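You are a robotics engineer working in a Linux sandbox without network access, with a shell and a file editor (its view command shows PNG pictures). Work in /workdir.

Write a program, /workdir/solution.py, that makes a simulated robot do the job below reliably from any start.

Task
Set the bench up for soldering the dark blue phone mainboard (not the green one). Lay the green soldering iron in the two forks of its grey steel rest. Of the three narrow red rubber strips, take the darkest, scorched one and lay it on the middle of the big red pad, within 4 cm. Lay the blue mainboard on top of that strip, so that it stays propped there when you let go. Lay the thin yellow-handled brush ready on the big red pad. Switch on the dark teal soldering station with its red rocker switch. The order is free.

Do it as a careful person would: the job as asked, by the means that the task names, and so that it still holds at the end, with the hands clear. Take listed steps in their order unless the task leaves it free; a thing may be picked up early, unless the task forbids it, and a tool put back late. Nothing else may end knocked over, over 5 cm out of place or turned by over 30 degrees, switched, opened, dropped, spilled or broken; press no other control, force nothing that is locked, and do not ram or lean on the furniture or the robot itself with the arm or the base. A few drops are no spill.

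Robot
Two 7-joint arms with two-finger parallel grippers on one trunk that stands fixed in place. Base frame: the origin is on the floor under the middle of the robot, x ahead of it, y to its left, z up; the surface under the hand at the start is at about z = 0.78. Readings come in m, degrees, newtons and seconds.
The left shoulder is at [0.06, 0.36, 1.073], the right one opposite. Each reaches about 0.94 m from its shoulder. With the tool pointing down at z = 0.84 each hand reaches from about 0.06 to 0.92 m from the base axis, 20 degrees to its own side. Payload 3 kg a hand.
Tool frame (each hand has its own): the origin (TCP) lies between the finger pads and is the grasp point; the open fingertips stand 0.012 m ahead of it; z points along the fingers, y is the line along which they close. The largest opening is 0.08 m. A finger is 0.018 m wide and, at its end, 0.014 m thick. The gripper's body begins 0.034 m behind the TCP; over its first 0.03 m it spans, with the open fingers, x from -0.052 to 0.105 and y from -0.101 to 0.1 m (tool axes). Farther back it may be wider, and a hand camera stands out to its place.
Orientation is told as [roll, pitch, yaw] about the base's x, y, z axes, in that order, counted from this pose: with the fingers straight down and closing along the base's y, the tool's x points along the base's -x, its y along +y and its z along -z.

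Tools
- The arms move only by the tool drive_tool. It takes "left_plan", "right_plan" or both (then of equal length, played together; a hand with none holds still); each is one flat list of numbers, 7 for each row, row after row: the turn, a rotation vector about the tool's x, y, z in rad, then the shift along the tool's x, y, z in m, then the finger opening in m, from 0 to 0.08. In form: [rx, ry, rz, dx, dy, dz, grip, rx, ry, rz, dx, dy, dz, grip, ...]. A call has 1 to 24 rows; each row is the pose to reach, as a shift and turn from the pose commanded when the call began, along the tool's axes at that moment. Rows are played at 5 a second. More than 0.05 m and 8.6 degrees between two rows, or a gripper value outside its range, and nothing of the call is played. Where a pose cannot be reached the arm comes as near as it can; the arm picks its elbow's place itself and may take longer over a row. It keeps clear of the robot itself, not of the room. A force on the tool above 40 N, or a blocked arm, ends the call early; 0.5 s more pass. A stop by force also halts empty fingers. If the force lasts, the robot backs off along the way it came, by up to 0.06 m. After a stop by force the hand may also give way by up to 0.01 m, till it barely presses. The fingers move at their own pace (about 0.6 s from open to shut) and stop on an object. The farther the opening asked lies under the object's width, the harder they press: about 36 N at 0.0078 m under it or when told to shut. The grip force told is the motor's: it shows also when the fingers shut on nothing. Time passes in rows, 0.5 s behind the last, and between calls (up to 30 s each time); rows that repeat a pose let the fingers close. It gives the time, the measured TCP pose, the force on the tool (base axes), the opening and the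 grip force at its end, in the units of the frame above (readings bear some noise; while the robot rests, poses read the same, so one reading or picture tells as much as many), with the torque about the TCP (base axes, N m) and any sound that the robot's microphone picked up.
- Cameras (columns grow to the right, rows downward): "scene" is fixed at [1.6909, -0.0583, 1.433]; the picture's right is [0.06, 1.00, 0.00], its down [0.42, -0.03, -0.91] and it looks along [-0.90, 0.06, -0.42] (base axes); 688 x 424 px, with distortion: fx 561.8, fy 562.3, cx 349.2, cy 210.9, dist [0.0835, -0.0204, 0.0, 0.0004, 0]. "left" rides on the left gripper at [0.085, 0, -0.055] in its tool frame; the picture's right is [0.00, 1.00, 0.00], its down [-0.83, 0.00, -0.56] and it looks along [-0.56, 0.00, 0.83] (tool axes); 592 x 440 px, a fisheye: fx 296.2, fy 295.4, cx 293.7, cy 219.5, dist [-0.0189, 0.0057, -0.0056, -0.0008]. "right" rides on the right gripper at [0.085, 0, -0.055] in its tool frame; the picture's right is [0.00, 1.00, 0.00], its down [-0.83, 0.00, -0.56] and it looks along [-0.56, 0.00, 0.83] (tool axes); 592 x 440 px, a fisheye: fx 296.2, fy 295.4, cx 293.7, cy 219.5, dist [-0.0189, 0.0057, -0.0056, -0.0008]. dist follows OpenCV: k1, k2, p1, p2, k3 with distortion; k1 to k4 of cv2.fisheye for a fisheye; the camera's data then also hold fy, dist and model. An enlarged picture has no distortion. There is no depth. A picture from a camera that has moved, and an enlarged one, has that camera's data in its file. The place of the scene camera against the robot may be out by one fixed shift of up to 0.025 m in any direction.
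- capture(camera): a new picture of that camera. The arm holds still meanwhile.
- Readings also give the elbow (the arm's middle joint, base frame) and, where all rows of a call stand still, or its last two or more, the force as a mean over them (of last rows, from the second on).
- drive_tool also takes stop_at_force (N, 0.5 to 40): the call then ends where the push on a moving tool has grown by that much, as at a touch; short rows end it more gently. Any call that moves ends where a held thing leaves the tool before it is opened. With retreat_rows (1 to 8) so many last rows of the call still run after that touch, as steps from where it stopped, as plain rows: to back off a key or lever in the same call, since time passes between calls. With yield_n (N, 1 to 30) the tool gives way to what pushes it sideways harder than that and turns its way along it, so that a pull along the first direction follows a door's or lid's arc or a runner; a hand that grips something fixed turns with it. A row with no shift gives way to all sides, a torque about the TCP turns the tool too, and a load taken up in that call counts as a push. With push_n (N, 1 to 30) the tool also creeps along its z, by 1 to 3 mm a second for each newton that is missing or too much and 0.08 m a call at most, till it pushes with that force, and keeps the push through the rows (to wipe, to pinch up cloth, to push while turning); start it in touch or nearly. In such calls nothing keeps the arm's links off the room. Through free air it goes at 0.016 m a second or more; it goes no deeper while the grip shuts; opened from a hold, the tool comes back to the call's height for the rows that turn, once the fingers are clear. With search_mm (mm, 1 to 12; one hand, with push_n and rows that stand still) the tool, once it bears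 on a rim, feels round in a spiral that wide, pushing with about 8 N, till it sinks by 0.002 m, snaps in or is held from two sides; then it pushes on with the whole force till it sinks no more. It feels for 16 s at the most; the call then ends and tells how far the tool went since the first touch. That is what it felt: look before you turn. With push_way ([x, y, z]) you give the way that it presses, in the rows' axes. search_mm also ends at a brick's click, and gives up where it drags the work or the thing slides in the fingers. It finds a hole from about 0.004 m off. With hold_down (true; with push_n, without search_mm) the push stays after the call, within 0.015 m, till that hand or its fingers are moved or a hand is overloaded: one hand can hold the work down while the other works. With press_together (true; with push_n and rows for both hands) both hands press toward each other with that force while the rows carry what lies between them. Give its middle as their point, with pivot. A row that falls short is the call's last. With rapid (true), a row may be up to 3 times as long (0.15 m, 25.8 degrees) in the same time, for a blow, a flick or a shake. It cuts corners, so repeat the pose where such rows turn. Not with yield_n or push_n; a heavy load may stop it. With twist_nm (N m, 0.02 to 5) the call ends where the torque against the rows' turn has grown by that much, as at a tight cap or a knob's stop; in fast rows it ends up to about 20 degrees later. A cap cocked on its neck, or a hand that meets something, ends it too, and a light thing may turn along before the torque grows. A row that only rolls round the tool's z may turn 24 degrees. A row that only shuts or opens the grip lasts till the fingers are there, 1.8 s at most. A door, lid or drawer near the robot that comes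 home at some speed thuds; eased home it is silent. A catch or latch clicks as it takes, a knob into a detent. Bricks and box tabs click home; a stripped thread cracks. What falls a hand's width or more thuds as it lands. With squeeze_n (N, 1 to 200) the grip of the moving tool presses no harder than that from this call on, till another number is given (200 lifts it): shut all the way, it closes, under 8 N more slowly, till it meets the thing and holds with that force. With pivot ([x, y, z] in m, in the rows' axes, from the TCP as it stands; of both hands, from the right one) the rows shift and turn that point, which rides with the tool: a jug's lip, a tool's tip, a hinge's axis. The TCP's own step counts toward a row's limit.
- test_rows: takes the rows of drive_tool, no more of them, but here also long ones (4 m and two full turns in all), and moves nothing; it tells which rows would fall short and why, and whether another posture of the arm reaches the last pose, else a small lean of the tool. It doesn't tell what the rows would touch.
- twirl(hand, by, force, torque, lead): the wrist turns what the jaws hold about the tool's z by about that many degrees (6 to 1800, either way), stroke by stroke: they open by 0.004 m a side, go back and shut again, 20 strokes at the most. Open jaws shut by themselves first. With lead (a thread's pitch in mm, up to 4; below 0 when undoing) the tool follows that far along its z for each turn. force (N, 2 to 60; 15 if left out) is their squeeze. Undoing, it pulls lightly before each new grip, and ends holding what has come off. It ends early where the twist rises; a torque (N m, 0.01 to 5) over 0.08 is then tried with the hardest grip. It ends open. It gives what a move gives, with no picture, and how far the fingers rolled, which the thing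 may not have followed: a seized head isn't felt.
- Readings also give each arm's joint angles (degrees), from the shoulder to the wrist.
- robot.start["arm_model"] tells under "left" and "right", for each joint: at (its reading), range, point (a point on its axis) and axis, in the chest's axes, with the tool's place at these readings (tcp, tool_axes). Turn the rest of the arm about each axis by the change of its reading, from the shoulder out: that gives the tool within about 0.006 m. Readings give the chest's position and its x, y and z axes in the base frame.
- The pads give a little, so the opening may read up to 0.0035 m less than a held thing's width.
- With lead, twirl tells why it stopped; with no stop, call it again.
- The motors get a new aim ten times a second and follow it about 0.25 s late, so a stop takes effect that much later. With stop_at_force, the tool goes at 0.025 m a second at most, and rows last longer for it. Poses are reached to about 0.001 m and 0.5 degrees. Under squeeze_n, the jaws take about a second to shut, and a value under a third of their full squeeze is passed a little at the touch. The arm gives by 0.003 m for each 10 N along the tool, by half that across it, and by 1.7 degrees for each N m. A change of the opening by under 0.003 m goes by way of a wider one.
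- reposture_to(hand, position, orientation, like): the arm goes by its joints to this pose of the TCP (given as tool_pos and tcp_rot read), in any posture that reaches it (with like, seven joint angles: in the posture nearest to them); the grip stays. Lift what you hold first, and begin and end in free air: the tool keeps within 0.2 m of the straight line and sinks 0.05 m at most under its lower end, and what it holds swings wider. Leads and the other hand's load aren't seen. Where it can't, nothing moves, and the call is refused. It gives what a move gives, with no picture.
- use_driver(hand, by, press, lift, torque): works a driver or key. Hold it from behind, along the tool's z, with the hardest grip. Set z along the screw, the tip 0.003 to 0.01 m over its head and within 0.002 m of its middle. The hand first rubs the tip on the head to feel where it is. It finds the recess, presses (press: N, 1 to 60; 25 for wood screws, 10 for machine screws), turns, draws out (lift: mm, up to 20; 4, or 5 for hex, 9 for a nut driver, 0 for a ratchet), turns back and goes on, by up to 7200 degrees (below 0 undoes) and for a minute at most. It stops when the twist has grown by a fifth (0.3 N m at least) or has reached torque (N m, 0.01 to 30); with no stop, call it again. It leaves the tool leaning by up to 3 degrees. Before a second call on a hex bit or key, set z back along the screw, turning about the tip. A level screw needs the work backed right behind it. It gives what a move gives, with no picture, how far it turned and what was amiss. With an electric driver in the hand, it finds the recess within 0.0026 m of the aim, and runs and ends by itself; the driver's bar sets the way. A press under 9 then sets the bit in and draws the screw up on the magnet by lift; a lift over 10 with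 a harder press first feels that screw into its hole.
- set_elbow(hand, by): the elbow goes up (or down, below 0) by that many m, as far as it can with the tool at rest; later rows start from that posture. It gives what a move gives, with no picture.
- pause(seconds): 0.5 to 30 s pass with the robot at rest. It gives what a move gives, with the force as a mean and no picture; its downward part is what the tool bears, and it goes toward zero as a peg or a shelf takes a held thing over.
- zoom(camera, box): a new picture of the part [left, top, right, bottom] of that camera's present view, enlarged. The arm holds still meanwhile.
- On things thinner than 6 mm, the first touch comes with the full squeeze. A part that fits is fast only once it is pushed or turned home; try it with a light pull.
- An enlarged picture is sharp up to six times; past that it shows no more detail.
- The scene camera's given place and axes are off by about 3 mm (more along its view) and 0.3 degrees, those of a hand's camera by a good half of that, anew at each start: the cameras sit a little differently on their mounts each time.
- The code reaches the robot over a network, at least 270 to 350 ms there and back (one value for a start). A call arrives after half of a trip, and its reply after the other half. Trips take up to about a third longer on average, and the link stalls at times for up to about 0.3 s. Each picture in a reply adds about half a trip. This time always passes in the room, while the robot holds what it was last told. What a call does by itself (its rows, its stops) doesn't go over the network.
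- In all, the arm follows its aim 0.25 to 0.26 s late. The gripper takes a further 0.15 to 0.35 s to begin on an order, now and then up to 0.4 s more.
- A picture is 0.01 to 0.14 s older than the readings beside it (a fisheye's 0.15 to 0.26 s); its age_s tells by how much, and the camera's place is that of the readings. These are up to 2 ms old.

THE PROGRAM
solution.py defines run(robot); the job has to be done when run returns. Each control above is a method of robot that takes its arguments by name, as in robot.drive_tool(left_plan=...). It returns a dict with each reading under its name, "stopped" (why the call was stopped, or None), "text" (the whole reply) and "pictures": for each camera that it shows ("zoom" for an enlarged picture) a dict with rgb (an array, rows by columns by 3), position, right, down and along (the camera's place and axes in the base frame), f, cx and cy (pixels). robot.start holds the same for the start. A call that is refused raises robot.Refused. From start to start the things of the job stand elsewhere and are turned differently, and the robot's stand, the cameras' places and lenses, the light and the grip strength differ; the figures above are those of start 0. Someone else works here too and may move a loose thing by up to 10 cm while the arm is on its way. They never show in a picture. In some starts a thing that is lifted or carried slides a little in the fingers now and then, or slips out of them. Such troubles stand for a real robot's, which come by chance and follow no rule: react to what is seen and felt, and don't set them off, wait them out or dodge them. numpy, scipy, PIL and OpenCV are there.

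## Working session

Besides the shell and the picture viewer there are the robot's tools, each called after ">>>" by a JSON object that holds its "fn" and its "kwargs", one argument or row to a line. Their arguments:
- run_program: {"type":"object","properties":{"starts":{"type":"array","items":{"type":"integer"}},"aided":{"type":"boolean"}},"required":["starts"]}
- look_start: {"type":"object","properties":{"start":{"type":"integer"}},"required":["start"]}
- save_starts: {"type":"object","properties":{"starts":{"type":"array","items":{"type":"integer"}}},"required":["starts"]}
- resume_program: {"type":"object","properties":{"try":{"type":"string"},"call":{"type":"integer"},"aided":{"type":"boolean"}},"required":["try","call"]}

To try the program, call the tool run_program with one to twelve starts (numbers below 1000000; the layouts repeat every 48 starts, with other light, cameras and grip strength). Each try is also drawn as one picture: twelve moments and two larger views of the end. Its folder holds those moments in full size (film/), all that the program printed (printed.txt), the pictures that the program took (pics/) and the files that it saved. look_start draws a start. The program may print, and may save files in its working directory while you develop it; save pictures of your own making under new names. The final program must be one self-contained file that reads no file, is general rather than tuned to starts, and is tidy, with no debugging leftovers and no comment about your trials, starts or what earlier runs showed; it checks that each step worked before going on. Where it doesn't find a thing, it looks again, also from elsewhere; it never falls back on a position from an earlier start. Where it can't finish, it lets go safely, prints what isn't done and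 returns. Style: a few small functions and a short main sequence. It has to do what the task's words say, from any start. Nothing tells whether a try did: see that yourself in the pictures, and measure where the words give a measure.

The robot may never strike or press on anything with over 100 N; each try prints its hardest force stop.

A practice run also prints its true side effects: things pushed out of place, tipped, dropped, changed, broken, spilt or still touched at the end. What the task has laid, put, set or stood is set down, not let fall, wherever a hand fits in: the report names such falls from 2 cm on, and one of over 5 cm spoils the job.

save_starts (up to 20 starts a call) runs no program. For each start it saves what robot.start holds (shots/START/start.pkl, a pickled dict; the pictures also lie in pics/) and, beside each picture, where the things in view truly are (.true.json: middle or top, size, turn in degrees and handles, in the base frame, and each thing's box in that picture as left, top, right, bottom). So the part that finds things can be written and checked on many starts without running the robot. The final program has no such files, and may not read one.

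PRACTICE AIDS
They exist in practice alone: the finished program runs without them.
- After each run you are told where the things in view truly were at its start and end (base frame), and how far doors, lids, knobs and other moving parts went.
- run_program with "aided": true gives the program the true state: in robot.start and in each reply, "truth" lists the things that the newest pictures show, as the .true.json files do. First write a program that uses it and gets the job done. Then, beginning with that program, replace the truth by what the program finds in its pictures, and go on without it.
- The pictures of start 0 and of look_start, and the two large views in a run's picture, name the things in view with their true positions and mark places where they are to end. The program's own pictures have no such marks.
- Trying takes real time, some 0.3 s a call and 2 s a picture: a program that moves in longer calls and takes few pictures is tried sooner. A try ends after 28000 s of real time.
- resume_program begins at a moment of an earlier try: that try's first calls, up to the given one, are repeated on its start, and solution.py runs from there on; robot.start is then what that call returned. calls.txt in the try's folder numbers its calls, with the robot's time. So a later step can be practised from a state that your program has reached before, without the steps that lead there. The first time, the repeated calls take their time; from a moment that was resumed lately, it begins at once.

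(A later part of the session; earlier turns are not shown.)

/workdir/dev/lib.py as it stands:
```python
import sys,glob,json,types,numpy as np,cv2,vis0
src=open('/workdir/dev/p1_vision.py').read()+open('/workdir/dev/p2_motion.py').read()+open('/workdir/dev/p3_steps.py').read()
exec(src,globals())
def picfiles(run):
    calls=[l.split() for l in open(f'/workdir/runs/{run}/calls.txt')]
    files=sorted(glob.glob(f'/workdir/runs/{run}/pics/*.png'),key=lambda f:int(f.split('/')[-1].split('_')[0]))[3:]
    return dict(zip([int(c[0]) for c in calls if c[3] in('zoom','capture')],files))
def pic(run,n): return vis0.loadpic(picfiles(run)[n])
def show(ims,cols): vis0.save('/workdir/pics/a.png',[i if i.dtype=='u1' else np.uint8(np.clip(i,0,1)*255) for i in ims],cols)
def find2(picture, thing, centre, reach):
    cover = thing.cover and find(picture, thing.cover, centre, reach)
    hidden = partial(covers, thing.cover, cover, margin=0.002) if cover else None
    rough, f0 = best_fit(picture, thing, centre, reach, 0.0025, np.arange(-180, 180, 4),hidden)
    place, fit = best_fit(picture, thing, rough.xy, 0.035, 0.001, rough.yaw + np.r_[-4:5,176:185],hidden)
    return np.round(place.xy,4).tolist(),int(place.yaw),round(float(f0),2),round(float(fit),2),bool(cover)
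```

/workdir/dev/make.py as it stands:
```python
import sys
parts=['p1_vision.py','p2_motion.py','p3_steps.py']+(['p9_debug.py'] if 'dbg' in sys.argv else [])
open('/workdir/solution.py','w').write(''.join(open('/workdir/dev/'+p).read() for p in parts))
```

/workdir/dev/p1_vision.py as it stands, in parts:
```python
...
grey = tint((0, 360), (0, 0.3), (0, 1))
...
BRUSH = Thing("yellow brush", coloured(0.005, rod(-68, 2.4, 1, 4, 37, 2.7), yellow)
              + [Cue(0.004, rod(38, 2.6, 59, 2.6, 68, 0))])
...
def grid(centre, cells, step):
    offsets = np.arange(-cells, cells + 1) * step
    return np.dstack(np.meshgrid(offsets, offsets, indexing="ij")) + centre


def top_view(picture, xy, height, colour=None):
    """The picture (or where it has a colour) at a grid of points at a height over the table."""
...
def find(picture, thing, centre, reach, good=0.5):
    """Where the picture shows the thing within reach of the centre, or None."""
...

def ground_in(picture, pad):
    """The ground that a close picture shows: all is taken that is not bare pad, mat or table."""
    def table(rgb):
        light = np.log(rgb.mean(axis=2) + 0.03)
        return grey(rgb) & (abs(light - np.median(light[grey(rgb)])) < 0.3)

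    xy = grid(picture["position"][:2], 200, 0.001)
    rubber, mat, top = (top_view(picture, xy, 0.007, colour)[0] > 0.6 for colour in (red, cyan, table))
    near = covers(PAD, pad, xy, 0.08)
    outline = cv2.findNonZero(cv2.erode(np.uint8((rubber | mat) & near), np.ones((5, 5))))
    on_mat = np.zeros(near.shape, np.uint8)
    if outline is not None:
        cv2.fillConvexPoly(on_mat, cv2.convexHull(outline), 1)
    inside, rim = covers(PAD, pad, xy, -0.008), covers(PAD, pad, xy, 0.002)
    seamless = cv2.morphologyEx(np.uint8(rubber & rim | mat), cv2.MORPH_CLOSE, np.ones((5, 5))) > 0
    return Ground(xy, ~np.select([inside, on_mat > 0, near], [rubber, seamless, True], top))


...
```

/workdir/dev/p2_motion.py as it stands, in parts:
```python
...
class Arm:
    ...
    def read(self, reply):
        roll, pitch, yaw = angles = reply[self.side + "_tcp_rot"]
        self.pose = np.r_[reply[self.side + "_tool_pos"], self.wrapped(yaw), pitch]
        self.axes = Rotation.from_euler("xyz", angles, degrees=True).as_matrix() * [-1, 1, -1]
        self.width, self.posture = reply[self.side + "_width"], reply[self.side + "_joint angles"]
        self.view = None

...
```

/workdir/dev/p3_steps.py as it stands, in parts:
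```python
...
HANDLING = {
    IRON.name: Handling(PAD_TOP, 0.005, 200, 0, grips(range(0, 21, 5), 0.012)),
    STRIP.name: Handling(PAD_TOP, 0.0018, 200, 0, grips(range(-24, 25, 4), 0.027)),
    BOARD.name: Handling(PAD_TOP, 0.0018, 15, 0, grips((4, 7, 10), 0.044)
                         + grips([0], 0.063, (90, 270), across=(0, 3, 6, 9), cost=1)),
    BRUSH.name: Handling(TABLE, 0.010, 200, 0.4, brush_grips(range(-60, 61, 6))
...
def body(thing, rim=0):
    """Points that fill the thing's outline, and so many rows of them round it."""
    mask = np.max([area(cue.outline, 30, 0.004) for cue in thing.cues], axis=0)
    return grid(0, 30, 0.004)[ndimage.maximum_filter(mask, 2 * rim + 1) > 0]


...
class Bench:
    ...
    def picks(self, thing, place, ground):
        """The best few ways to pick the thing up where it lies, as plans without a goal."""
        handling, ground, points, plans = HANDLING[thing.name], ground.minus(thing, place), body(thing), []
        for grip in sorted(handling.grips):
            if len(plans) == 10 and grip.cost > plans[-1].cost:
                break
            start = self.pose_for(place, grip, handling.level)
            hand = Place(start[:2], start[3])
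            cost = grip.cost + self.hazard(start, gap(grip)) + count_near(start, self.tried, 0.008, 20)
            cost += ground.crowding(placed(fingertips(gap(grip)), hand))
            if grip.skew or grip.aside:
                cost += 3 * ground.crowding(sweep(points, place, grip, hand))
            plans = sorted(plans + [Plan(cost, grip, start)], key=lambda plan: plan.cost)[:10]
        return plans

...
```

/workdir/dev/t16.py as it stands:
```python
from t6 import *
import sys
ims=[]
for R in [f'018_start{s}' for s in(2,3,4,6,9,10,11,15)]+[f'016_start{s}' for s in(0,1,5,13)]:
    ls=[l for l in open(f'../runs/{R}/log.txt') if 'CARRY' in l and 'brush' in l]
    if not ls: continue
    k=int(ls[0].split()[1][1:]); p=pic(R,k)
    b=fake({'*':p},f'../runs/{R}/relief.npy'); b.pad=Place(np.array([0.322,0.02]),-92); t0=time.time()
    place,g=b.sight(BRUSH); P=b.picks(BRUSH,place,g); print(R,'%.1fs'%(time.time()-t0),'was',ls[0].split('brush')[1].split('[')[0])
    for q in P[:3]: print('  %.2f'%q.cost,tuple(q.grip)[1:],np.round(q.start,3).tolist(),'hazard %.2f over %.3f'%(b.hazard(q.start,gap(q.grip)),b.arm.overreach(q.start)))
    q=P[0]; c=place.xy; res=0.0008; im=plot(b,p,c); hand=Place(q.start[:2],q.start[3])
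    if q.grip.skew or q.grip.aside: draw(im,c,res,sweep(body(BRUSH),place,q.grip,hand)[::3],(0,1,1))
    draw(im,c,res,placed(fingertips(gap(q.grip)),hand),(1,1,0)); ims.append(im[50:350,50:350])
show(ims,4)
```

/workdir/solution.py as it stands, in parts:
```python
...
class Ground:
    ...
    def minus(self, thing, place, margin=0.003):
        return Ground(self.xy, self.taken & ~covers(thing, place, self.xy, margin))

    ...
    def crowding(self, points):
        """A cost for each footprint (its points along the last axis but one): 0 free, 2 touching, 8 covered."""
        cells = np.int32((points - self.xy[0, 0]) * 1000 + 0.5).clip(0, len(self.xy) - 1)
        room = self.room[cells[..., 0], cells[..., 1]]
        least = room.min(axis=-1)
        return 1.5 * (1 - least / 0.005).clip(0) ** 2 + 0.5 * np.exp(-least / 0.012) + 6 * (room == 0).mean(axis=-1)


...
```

View /workdir/pics/a.png

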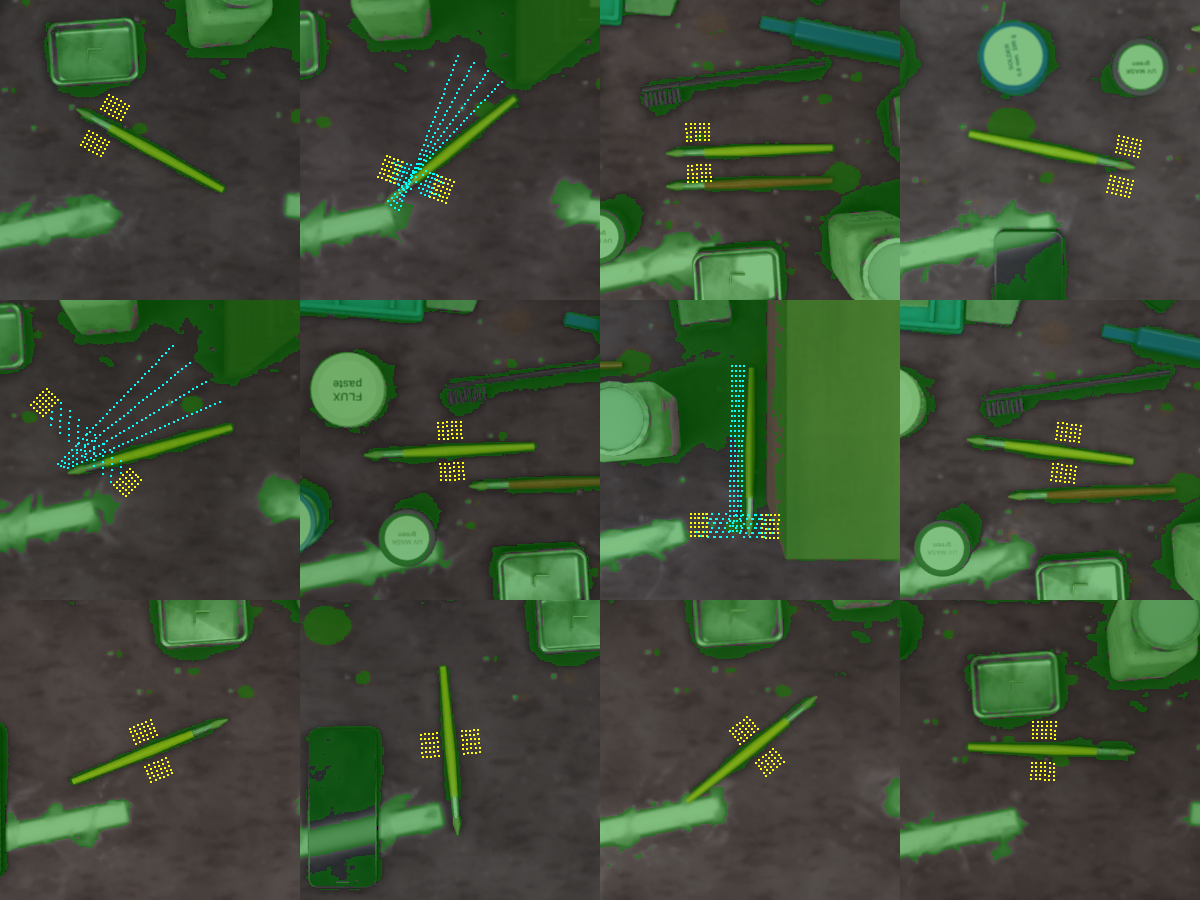

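```bash
cd /workdir/dev && cat > t22.py <<'E'
from t6 import *
import pickle,os
if not os.path.exists('brush.pkl'):
    D=[]
    for R in [f'018_start{s}' for s in(2,3,4,6,9,10,11,15)]+[f'016_start{s}' for s in(0,1,5,13)]:
        ls=[l for l in open(f'../runs/{R}/log.txt') if 'CARRY' in l and 'brush' in l]
        p=pic(R,int(ls[0].split()[1][1:])); D.append((R,p,find(p,BRUSH,p['position'][:2],0.12)))
    pickle.dump([(R,p,tuple(q)) for R,p,q in D],open('brush.pkl','wb'))
D=pickle.load(open('brush.pkl','rb')); ims=[]
if __name__=='__main__':
  for R,p,(c,yaw) in [D[i] for i in(0,1,2,3,4,9)]:
    xy=grid(p['position'][:2],150,0.001); v=top_view(p,xy,0.003)[0]; ims.append(np.clip(v*1.8,0,1))
    L=np.log(v+0.03); d=abs(cv2.GaussianBlur(L,None,0.8)-cv2.GaussianBlur(L,None,2.5)).max(axis=2)
    ims.append(cv2.applyColorMap(np.uint8(np.clip(d/0.4,0,1)*255),cv2.COLORMAP_TURBO)[...,::-1])
  show(ims,4)
E
python t22.py
```

```text
(no output)
```

View /workdir/pics/a.png

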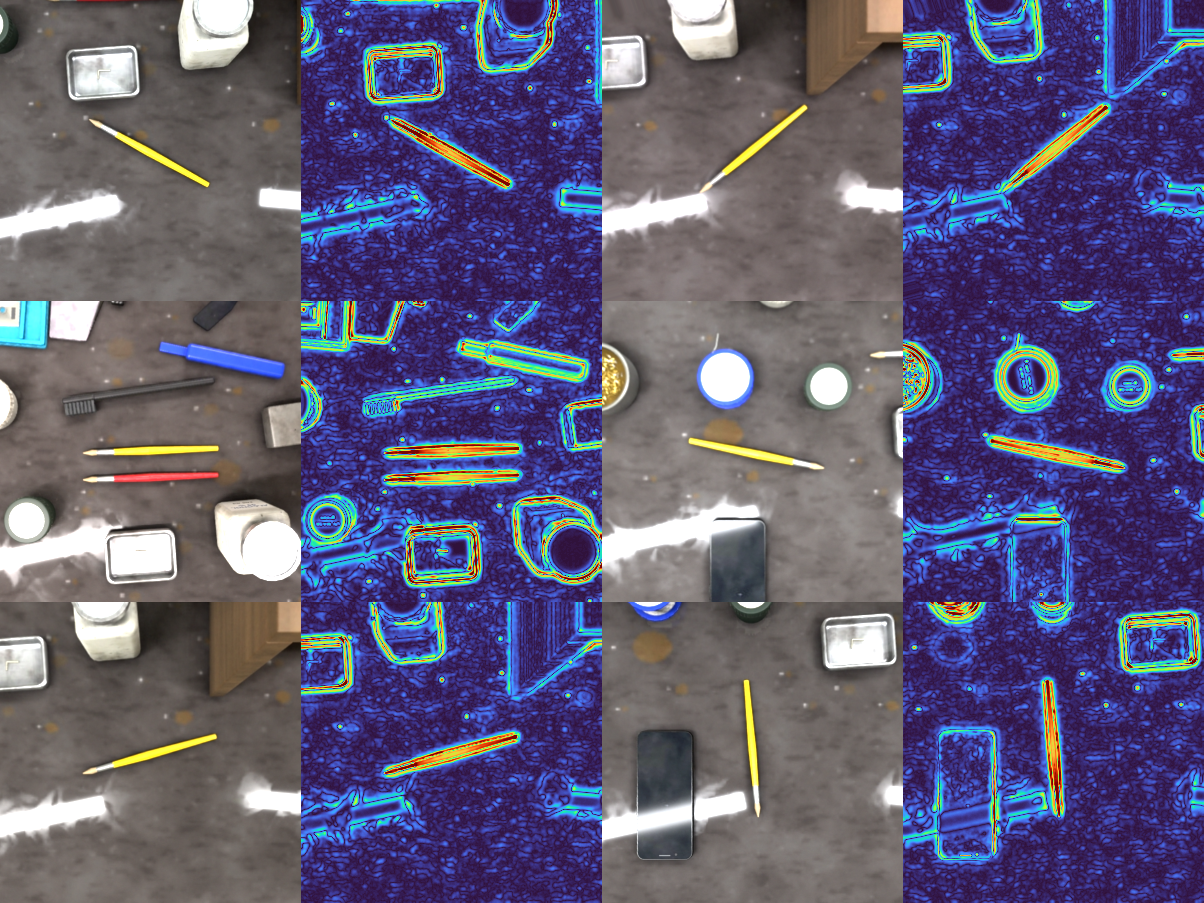

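```bash
cd /workdir/dev && cat > t23.py <<'E'
from t22 import *
def outlined(view):
    logs=np.log(view+0.03)
    sharp=abs(cv2.GaussianBlur(logs,None,0.7)-cv2.GaussianBlur(logs,None,1.8)).max(axis=2)>TH
    parts,_=ndimage.label(ndimage.binary_closing(sharp,np.ones((3,3))))
    return ndimage.binary_fill_holes((parts>0)&(np.bincount(parts.ravel())[parts]>90))
TH=0.06
for R,p,(c,yaw) in D:
    xy=grid(p['position'][:2],200,0.001); v=top_view(p,xy,0.005)[0]; t=outlined(v); v=np.clip(v*1.5,0,1); v[t]=v[t]*0.5+[0,0.4,0]; ims.append(v[50:350,50:350])
show(ims,4)
E
python t23.py
```

```text
(no output)
```

View /workdir/pics/a.png

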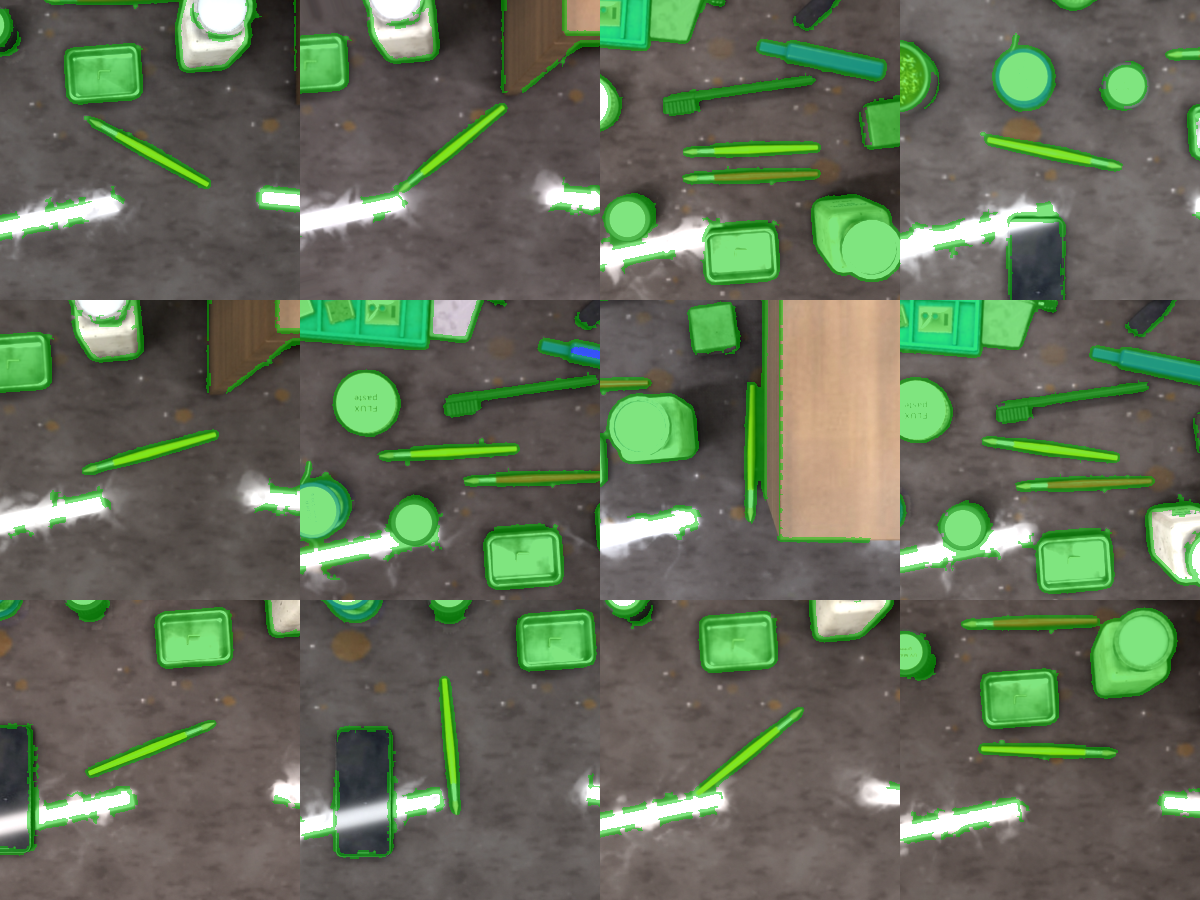

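```bash
cd /workdir/dev && python - <<'E'
def sub(f,a,b,n=1):
    s=open(f).read(); assert s.count(a)==n,(f,a,s.count(a)); open(f,'w').write(s.replace(a,b))
f='p1_vision.py'
sub(f,'''def ground_in(picture, pad):
    """The ground that a close picture shows: all is taken that is not bare pad, mat or table."""
    def table(rgb):
        light = np.log(rgb.mean(axis=2) + 0.03)
        return grey(rgb) & (abs(light - np.median(light[grey(rgb)])) < 0.3)

    xy = grid(picture["position"][:2], 200, 0.001)
    rubber, mat, top = (top_view(picture, xy, 0.007, colour)[0] > 0.6 for colour in (red, cyan, table))
''','''def outlined(view):
    """What has a long sharp outline, as things do and stains and shadows do not."""
    logs = np.log(view + 0.03)
    sharp = abs(cv2.GaussianBlur(logs, None, 0.7) - cv2.GaussianBlur(logs, None, 1.8)).max(axis=2) > 0.06
    parts, _ = ndimage.label(ndimage.binary_closing(sharp, np.ones((3, 3))))
    return ndimage.binary_erosion(ndimage.binary_fill_holes((parts > 0) & (np.bincount(parts.ravel())[parts] > 90)))


def ground_in(picture, pad):
    """The ground that a close picture shows: all is taken that is not bare pad, mat or table."""
    xy = grid(picture["position"][:2], 200, 0.001)
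    rubber, mat = (top_view(picture, xy, 0.007, colour)[0] > 0.6 for colour in (red, cyan))
    table = ~outlined(top_view(picture, xy, 0.005)[0])
''')
sub(f,'[rubber, seamless, True], top))','[rubber, seamless, True], table))')
E
python t16.py | cut -c1-130
```

```text
018_start2 5.6s was  2.16 ((-0.024, 0.0), 0, 0, -30, 0, 0.007) 
  2.12 ((0.048, 0.0), 0, 20, 0, 0.0, 0.007) [0.805, 0.292, 0.794, -119.0, 20.0] hazard 0.50 over 0.000
  2.21 ((0.042, 0.0), 0, 27, 0, 0.0, 0.007) [0.808, 0.297, 0.795, -119.0, 27.0] hazard 0.63 over 0.000
  2.24 ((0.048, 0.0), 0, 27, 0, 0.0, 0.007) [0.805, 0.292, 0.795, -119.0, 27.0] hazard 0.50 over 0.000
018_start3 8.7s was  6.54 ((0.048, 0.0), 0, -12, 30, 0, 0.007) 
  9.71 ((0.054, 0.0), 0, -12, 30, 0.0, 0.007) [0.867, 0.489, 0.794, -21.0, -12.0] hazard 3.50 over 0.000
  10.14 ((0.048, 0.0), 0, -12, 15, -0.024, 0.007) [0.849, 0.475, 0.794, -36.0, -12.0] hazard 3.50 over 0.000
  10.29 ((0.048, 0.0), 0, -12, 30, 0.012, 0.007) [0.867, 0.505, 0.794, -21.0, -12.0] hazard 4.43 over 0.003
018_start4 8.3s was  2.81 ((0.012, 0.0), 0, 12, 0, 0.012, 0.007) 
  3.71 ((0.042, 0.0), 0, -12, 0, 0.0, 0.007) [0.644, 0.26, 0.794, -88.0, -12.0] hazard 0.07 over 0.000
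  3.71 ((0.042, 0.0), 180, 12, 0, 0.0, 0.007) [0.644, 0.26, 0.794, 92.0, 12.0] hazard 0.07 over 0.000
  3.84 ((0.036, 0.0), 0, 0, 0, 0.0, 0.007) [0.644, 0.266, 0.792, -88.0, 0.0] hazard 0.42 over 0.000
018_start6 7.4s was  4.52 ((0.06, 0.0), 0, 12, 0, 0, 0.007) 
  3.20 ((0.06, 0.0), 0, 12, 0, 0.0, 0.007) [0.785, 0.178, 0.794, 78.0, 12.0] hazard 1.77 over 0.000
  3.20 ((0.06, 0.0), 180, -12, 0, 0.0, 0.007) [0.785, 0.178, 0.794, -102.0, -12.0] hazard 1.77 over 0.000
  3.57 ((0.06, 0.0), 0, 20, 0, 0.0, 0.007) [0.785, 0.178, 0.794, 78.0, 20.0] hazard 2.01 over 0.000
018_start9 7.7s was  4.75 ((0.03, 0.0), 0, 0, 45, 0, 0.007) 
  8.25 ((0.036, 0.0), 0, 0, 30, -0.024, 0.007) [0.833, 0.376, 0.792, -44.0, 0.0] hazard 0.94 over 0.000
  9.01 ((0.036, 0.0), 0, -12, 30, -0.024, 0.007) [0.833, 0.376, 0.794, -44.0, -12.0] hazard 1.50 over 0.000
  9.57 ((0.03, 0.0), 0, 0, 45, 0.0, 0.007) [0.848, 0.399, 0.792, -29.0, 0.0] hazard 3.06 over 0.005
018_start10 1.4s was  1.45 ((0.0, 0.0), 0, 0, 0, 0, 0.007) 
  0.62 ((0.0, 0.0), 0, 0, 0, 0.0, 0.007) [0.695, 0.166, 0.792, -87.0, 0.0] hazard 0.32 over 0.000
  0.63 ((0.006, 0.0), 0, 0, 0, 0.0, 0.007) [0.695, 0.16, 0.792, -87.0, 0.0] hazard 0.32 over 0.000
  0.70 ((0.0, 0.0), 0, -12, 0, 0.0, 0.007) [0.695, 0.166, 0.794, -87.0, -12.0] hazard 0.21 over 0.000
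018_start11 8.3s was  11.68 ((0.06, 0.0), 0, 20, 0, -0.012, 0.007) 
  10.02 ((0.06, 0.0), 0, 20, 0, -0.012, 0.007) [0.748, 0.459, 0.794, -1.0, 20.0] hazard 6.50 over 0.000
  10.02 ((0.06, 0.0), 180, -20, 0, 0.012, 0.007) [0.748, 0.459, 0.794, -181.0, -20.0] hazard 6.50 over 0.000
  13.50 ((0.06, 0.0), 0, 27, 0, -0.012, 0.007) [0.748, 0.459, 0.795, -1.0, 27.0] hazard 9.86 over 0.011
018_start15 1.2s was  1.70 ((-0.018, 0.0), 0, 0, 0, 0, 0.007) 
  0.76 ((0.0, 0.0), 0, -12, 0, 0.0, 0.007) [0.636, 0.265, 0.794, -97.0, -12.0] hazard 0.25 over 0.000
  0.76 ((0.0, 0.0), 180, 12, 0, 0.0, 0.007) [0.636, 0.265, 0.794, 83.0, 12.0] hazard 0.25 over 0.000
  0.79 ((-0.006, 0.0), 0, -12, 0, 0.0, 0.007) [0.636, 0.271, 0.794, -97.0, -12.0] hazard 0.07 over 0.000
016_start0 1.0s was  1.07 ((0.006, 0.0), 180, -12, 0, 0.007) 
  0.29 ((0.0, 0.0), 180, -12, 0, 0.0, 0.007) [0.855, 0.25, 0.794, -68.0, -12.0] hazard 0.04 over 0.000
  0.35 ((0.006, 0.0), 180, -12, 0, 0.0, 0.007) [0.853, 0.255, 0.794, -68.0, -12.0] hazard 0.00 over 0.000
  0.38 ((0.0, 0.0), 180, -20, 0, 0.0, 0.007) [0.855, 0.25, 0.794, -68.0, -20.0] hazard 0.00 over 0.000
016_start1 1.4s was  1.23 ((-0.012, 0.0), 180, 24, 0, 0.007) 
  0.60 ((-0.006, 0.0), 180, 27, 0, 0.0, 0.007) [0.896, 0.187, 0.795, -175.0, 27.0] hazard 0.00 over 0.000
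  0.72 ((-0.012, 0.0), 180, 27, 0, 0.0, 0.007) [0.89, 0.186, 0.795, -175.0, 27.0] hazard 0.00 over 0.000
  0.84 ((-0.018, 0.0), 180, 27, 0, 0.0, 0.007) [0.884, 0.186, 0.795, -175.0, 27.0] hazard 0.00 over 0.000
016_start5 8.0s was  2.63 ((0.0, 0.0), 0, 24, 45, 0.007) 
  5.31 ((0.048, 0.0), 180, -20, -15, -0.012, 0.007) [0.869, 0.331, 0.794, -66.0, -20.0] hazard 1.50 over 0.000
  5.50 ((0.012, 0.0), 180, -27, -15, -0.024, 0.007) [0.88, 0.299, 0.795, -66.0, -27.0] hazard 1.79 over 0.004
  5.71 ((0.006, 0.0), 180, -27, 0, 0.0, 0.007) [0.906, 0.304, 0.795, -51.0, -27.0] hazard 5.12 over 0.012
016_start13 8.3s was  3.96 ((0.0, 0.0), 0, 12, 15, 0.007) 
  4.34 ((-0.006, 0.0), 0, 0, 0, 0.0, 0.007) [0.855, 0.312, 0.792, 88.0, 0.0] hazard 3.59 over 0.012
  4.34 ((-0.006, 0.0), 180, 0, 0, 0.0, 0.007) [0.855, 0.312, 0.792, -92.0, 0.0] hazard 3.59 over 0.012
  4.38 ((0.0, 0.0), 0, 0, 0, 0.0, 0.007) [0.855, 0.318, 0.792, 88.0, 0.0] hazard 3.75 over 0.012
```

View /workdir/pics/a.png

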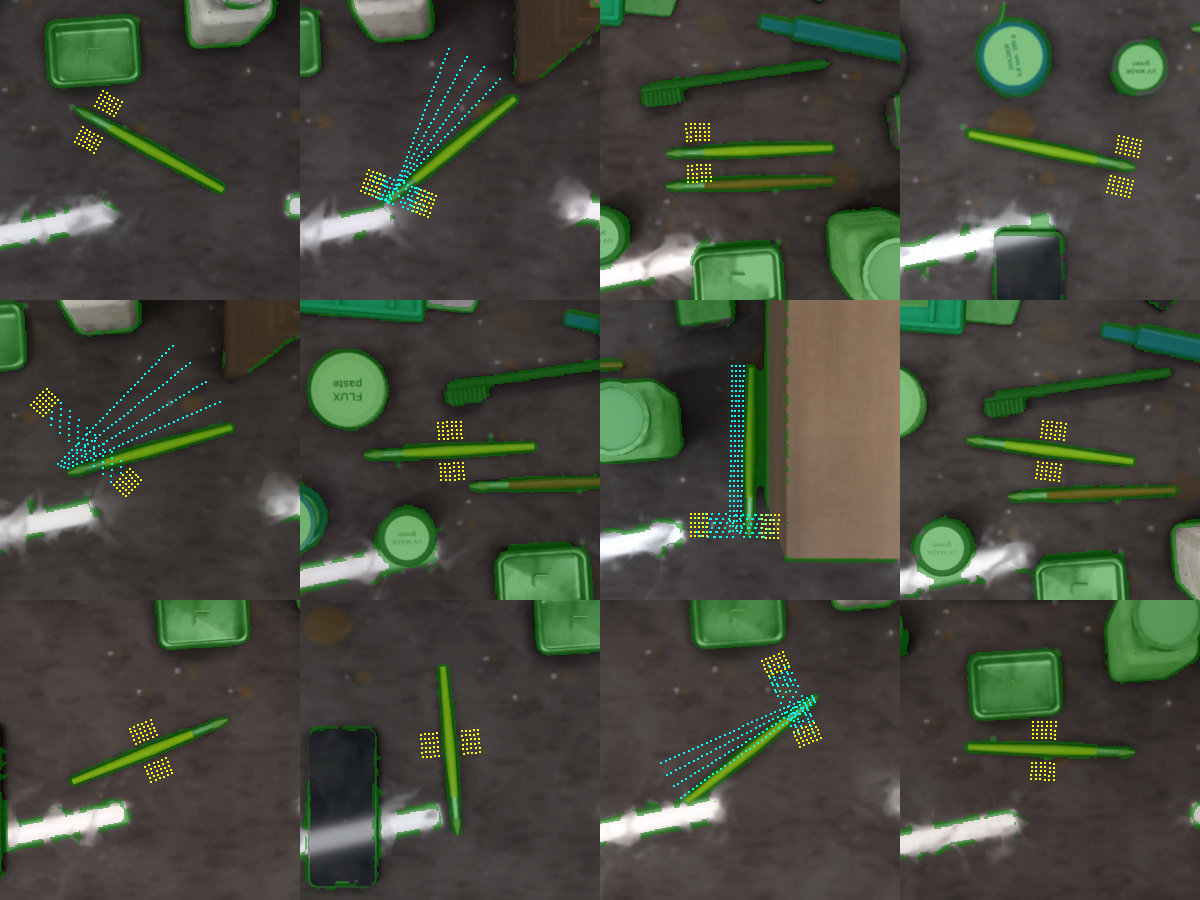

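```bash
cd /workdir/dev && python - <<'E'
def sub(f,a,b,n=1):
    s=open(f).read(); assert s.count(a)==n,(f,a,s.count(a)); open(f,'w').write(s.replace(a,b))
f='p3_steps.py'
sub(f,'''        handling, ground, points, plans = HANDLING[thing.name], ground.minus(thing, place), body(thing), []
''','''        handling, points, plans = HANDLING[thing.name], body(thing), []
        ground, around = ground.minus(thing, place), ground.minus(thing, place, 0.007)
''')
sub(f,'3 * ground.crowding(sweep','3 * around.crowding(sweep')
E
python t16.py | cut -c1-130 | grep -A1 start | grep -v '^--'; cd .. && python dev/make.py dbg && python -c "import ast;ast.parse(open('solution.py').read())"
```

```text
018_start2 4.2s was  2.16 ((-0.024, 0.0), 0, 0, -30, 0, 0.007) 
  1.87 ((0.0, 0.0), 0, 20, 30, 0.0, 0.007) [0.828, 0.334, 0.794, -89.0, 20.0] hazard 0.00 over 0.000
018_start3 10.2s was  6.54 ((0.048, 0.0), 0, -12, 30, 0, 0.007) 
  6.98 ((0.036, 0.0), 0, -12, 30, 0.0, 0.007) [0.855, 0.503, 0.794, -21.0, -12.0] hazard 3.50 over 0.000
018_start4 8.5s was  2.81 ((0.012, 0.0), 0, 12, 0, 0.012, 0.007) 
  3.71 ((0.042, 0.0), 0, -12, 0, 0.0, 0.007) [0.644, 0.26, 0.794, -88.0, -12.0] hazard 0.07 over 0.000
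018_start6 10.0s was  4.52 ((0.06, 0.0), 0, 12, 0, 0, 0.007) 
  3.20 ((0.06, 0.0), 0, 12, 0, 0.0, 0.007) [0.785, 0.178, 0.794, 78.0, 12.0] hazard 1.77 over 0.000
018_start9 9.3s was  4.75 ((0.03, 0.0), 0, 0, 45, 0, 0.007) 
  4.36 ((0.036, 0.0), 0, 0, 30, -0.024, 0.007) [0.833, 0.376, 0.792, -44.0, 0.0] hazard 0.94 over 0.000
018_start10 1.4s was  1.45 ((0.0, 0.0), 0, 0, 0, 0, 0.007) 
  0.62 ((0.0, 0.0), 0, 0, 0, 0.0, 0.007) [0.695, 0.166, 0.792, -87.0, 0.0] hazard 0.32 over 0.000
018_start11 8.7s was  11.68 ((0.06, 0.0), 0, 20, 0, -0.012, 0.007) 
  10.02 ((0.06, 0.0), 0, 20, 0, -0.012, 0.007) [0.748, 0.459, 0.794, -1.0, 20.0] hazard 6.50 over 0.000
018_start15 1.3s was  1.70 ((-0.018, 0.0), 0, 0, 0, 0, 0.007) 
  0.76 ((0.0, 0.0), 0, -12, 0, 0.0, 0.007) [0.636, 0.265, 0.794, -97.0, -12.0] hazard 0.25 over 0.000
016_start0 1.1s was  1.07 ((0.006, 0.0), 180, -12, 0, 0.007) 
  0.29 ((0.0, 0.0), 180, -12, 0, 0.0, 0.007) [0.855, 0.25, 0.794, -68.0, -12.0] hazard 0.04 over 0.000
016_start1 1.6s was  1.23 ((-0.012, 0.0), 180, 24, 0, 0.007) 
  0.60 ((-0.006, 0.0), 180, 27, 0, 0.0, 0.007) [0.896, 0.187, 0.795, -175.0, 27.0] hazard 0.00 over 0.000
016_start5 11.4s was  2.63 ((0.0, 0.0), 0, 24, 45, 0.007) 
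  4.89 ((0.048, 0.0), 180, -20, -15, -0.012, 0.007) [0.869, 0.331, 0.794, -66.0, -20.0] hazard 1.50 over 0.000
016_start13 10.2s was  3.96 ((0.0, 0.0), 0, 12, 15, 0.007) 
  3.33 ((0.006, 0.0), 0, 12, 15, 0.0, 0.007) [0.855, 0.324, 0.794, 103.0, 12.0] hazard 0.97 over 0.002
```

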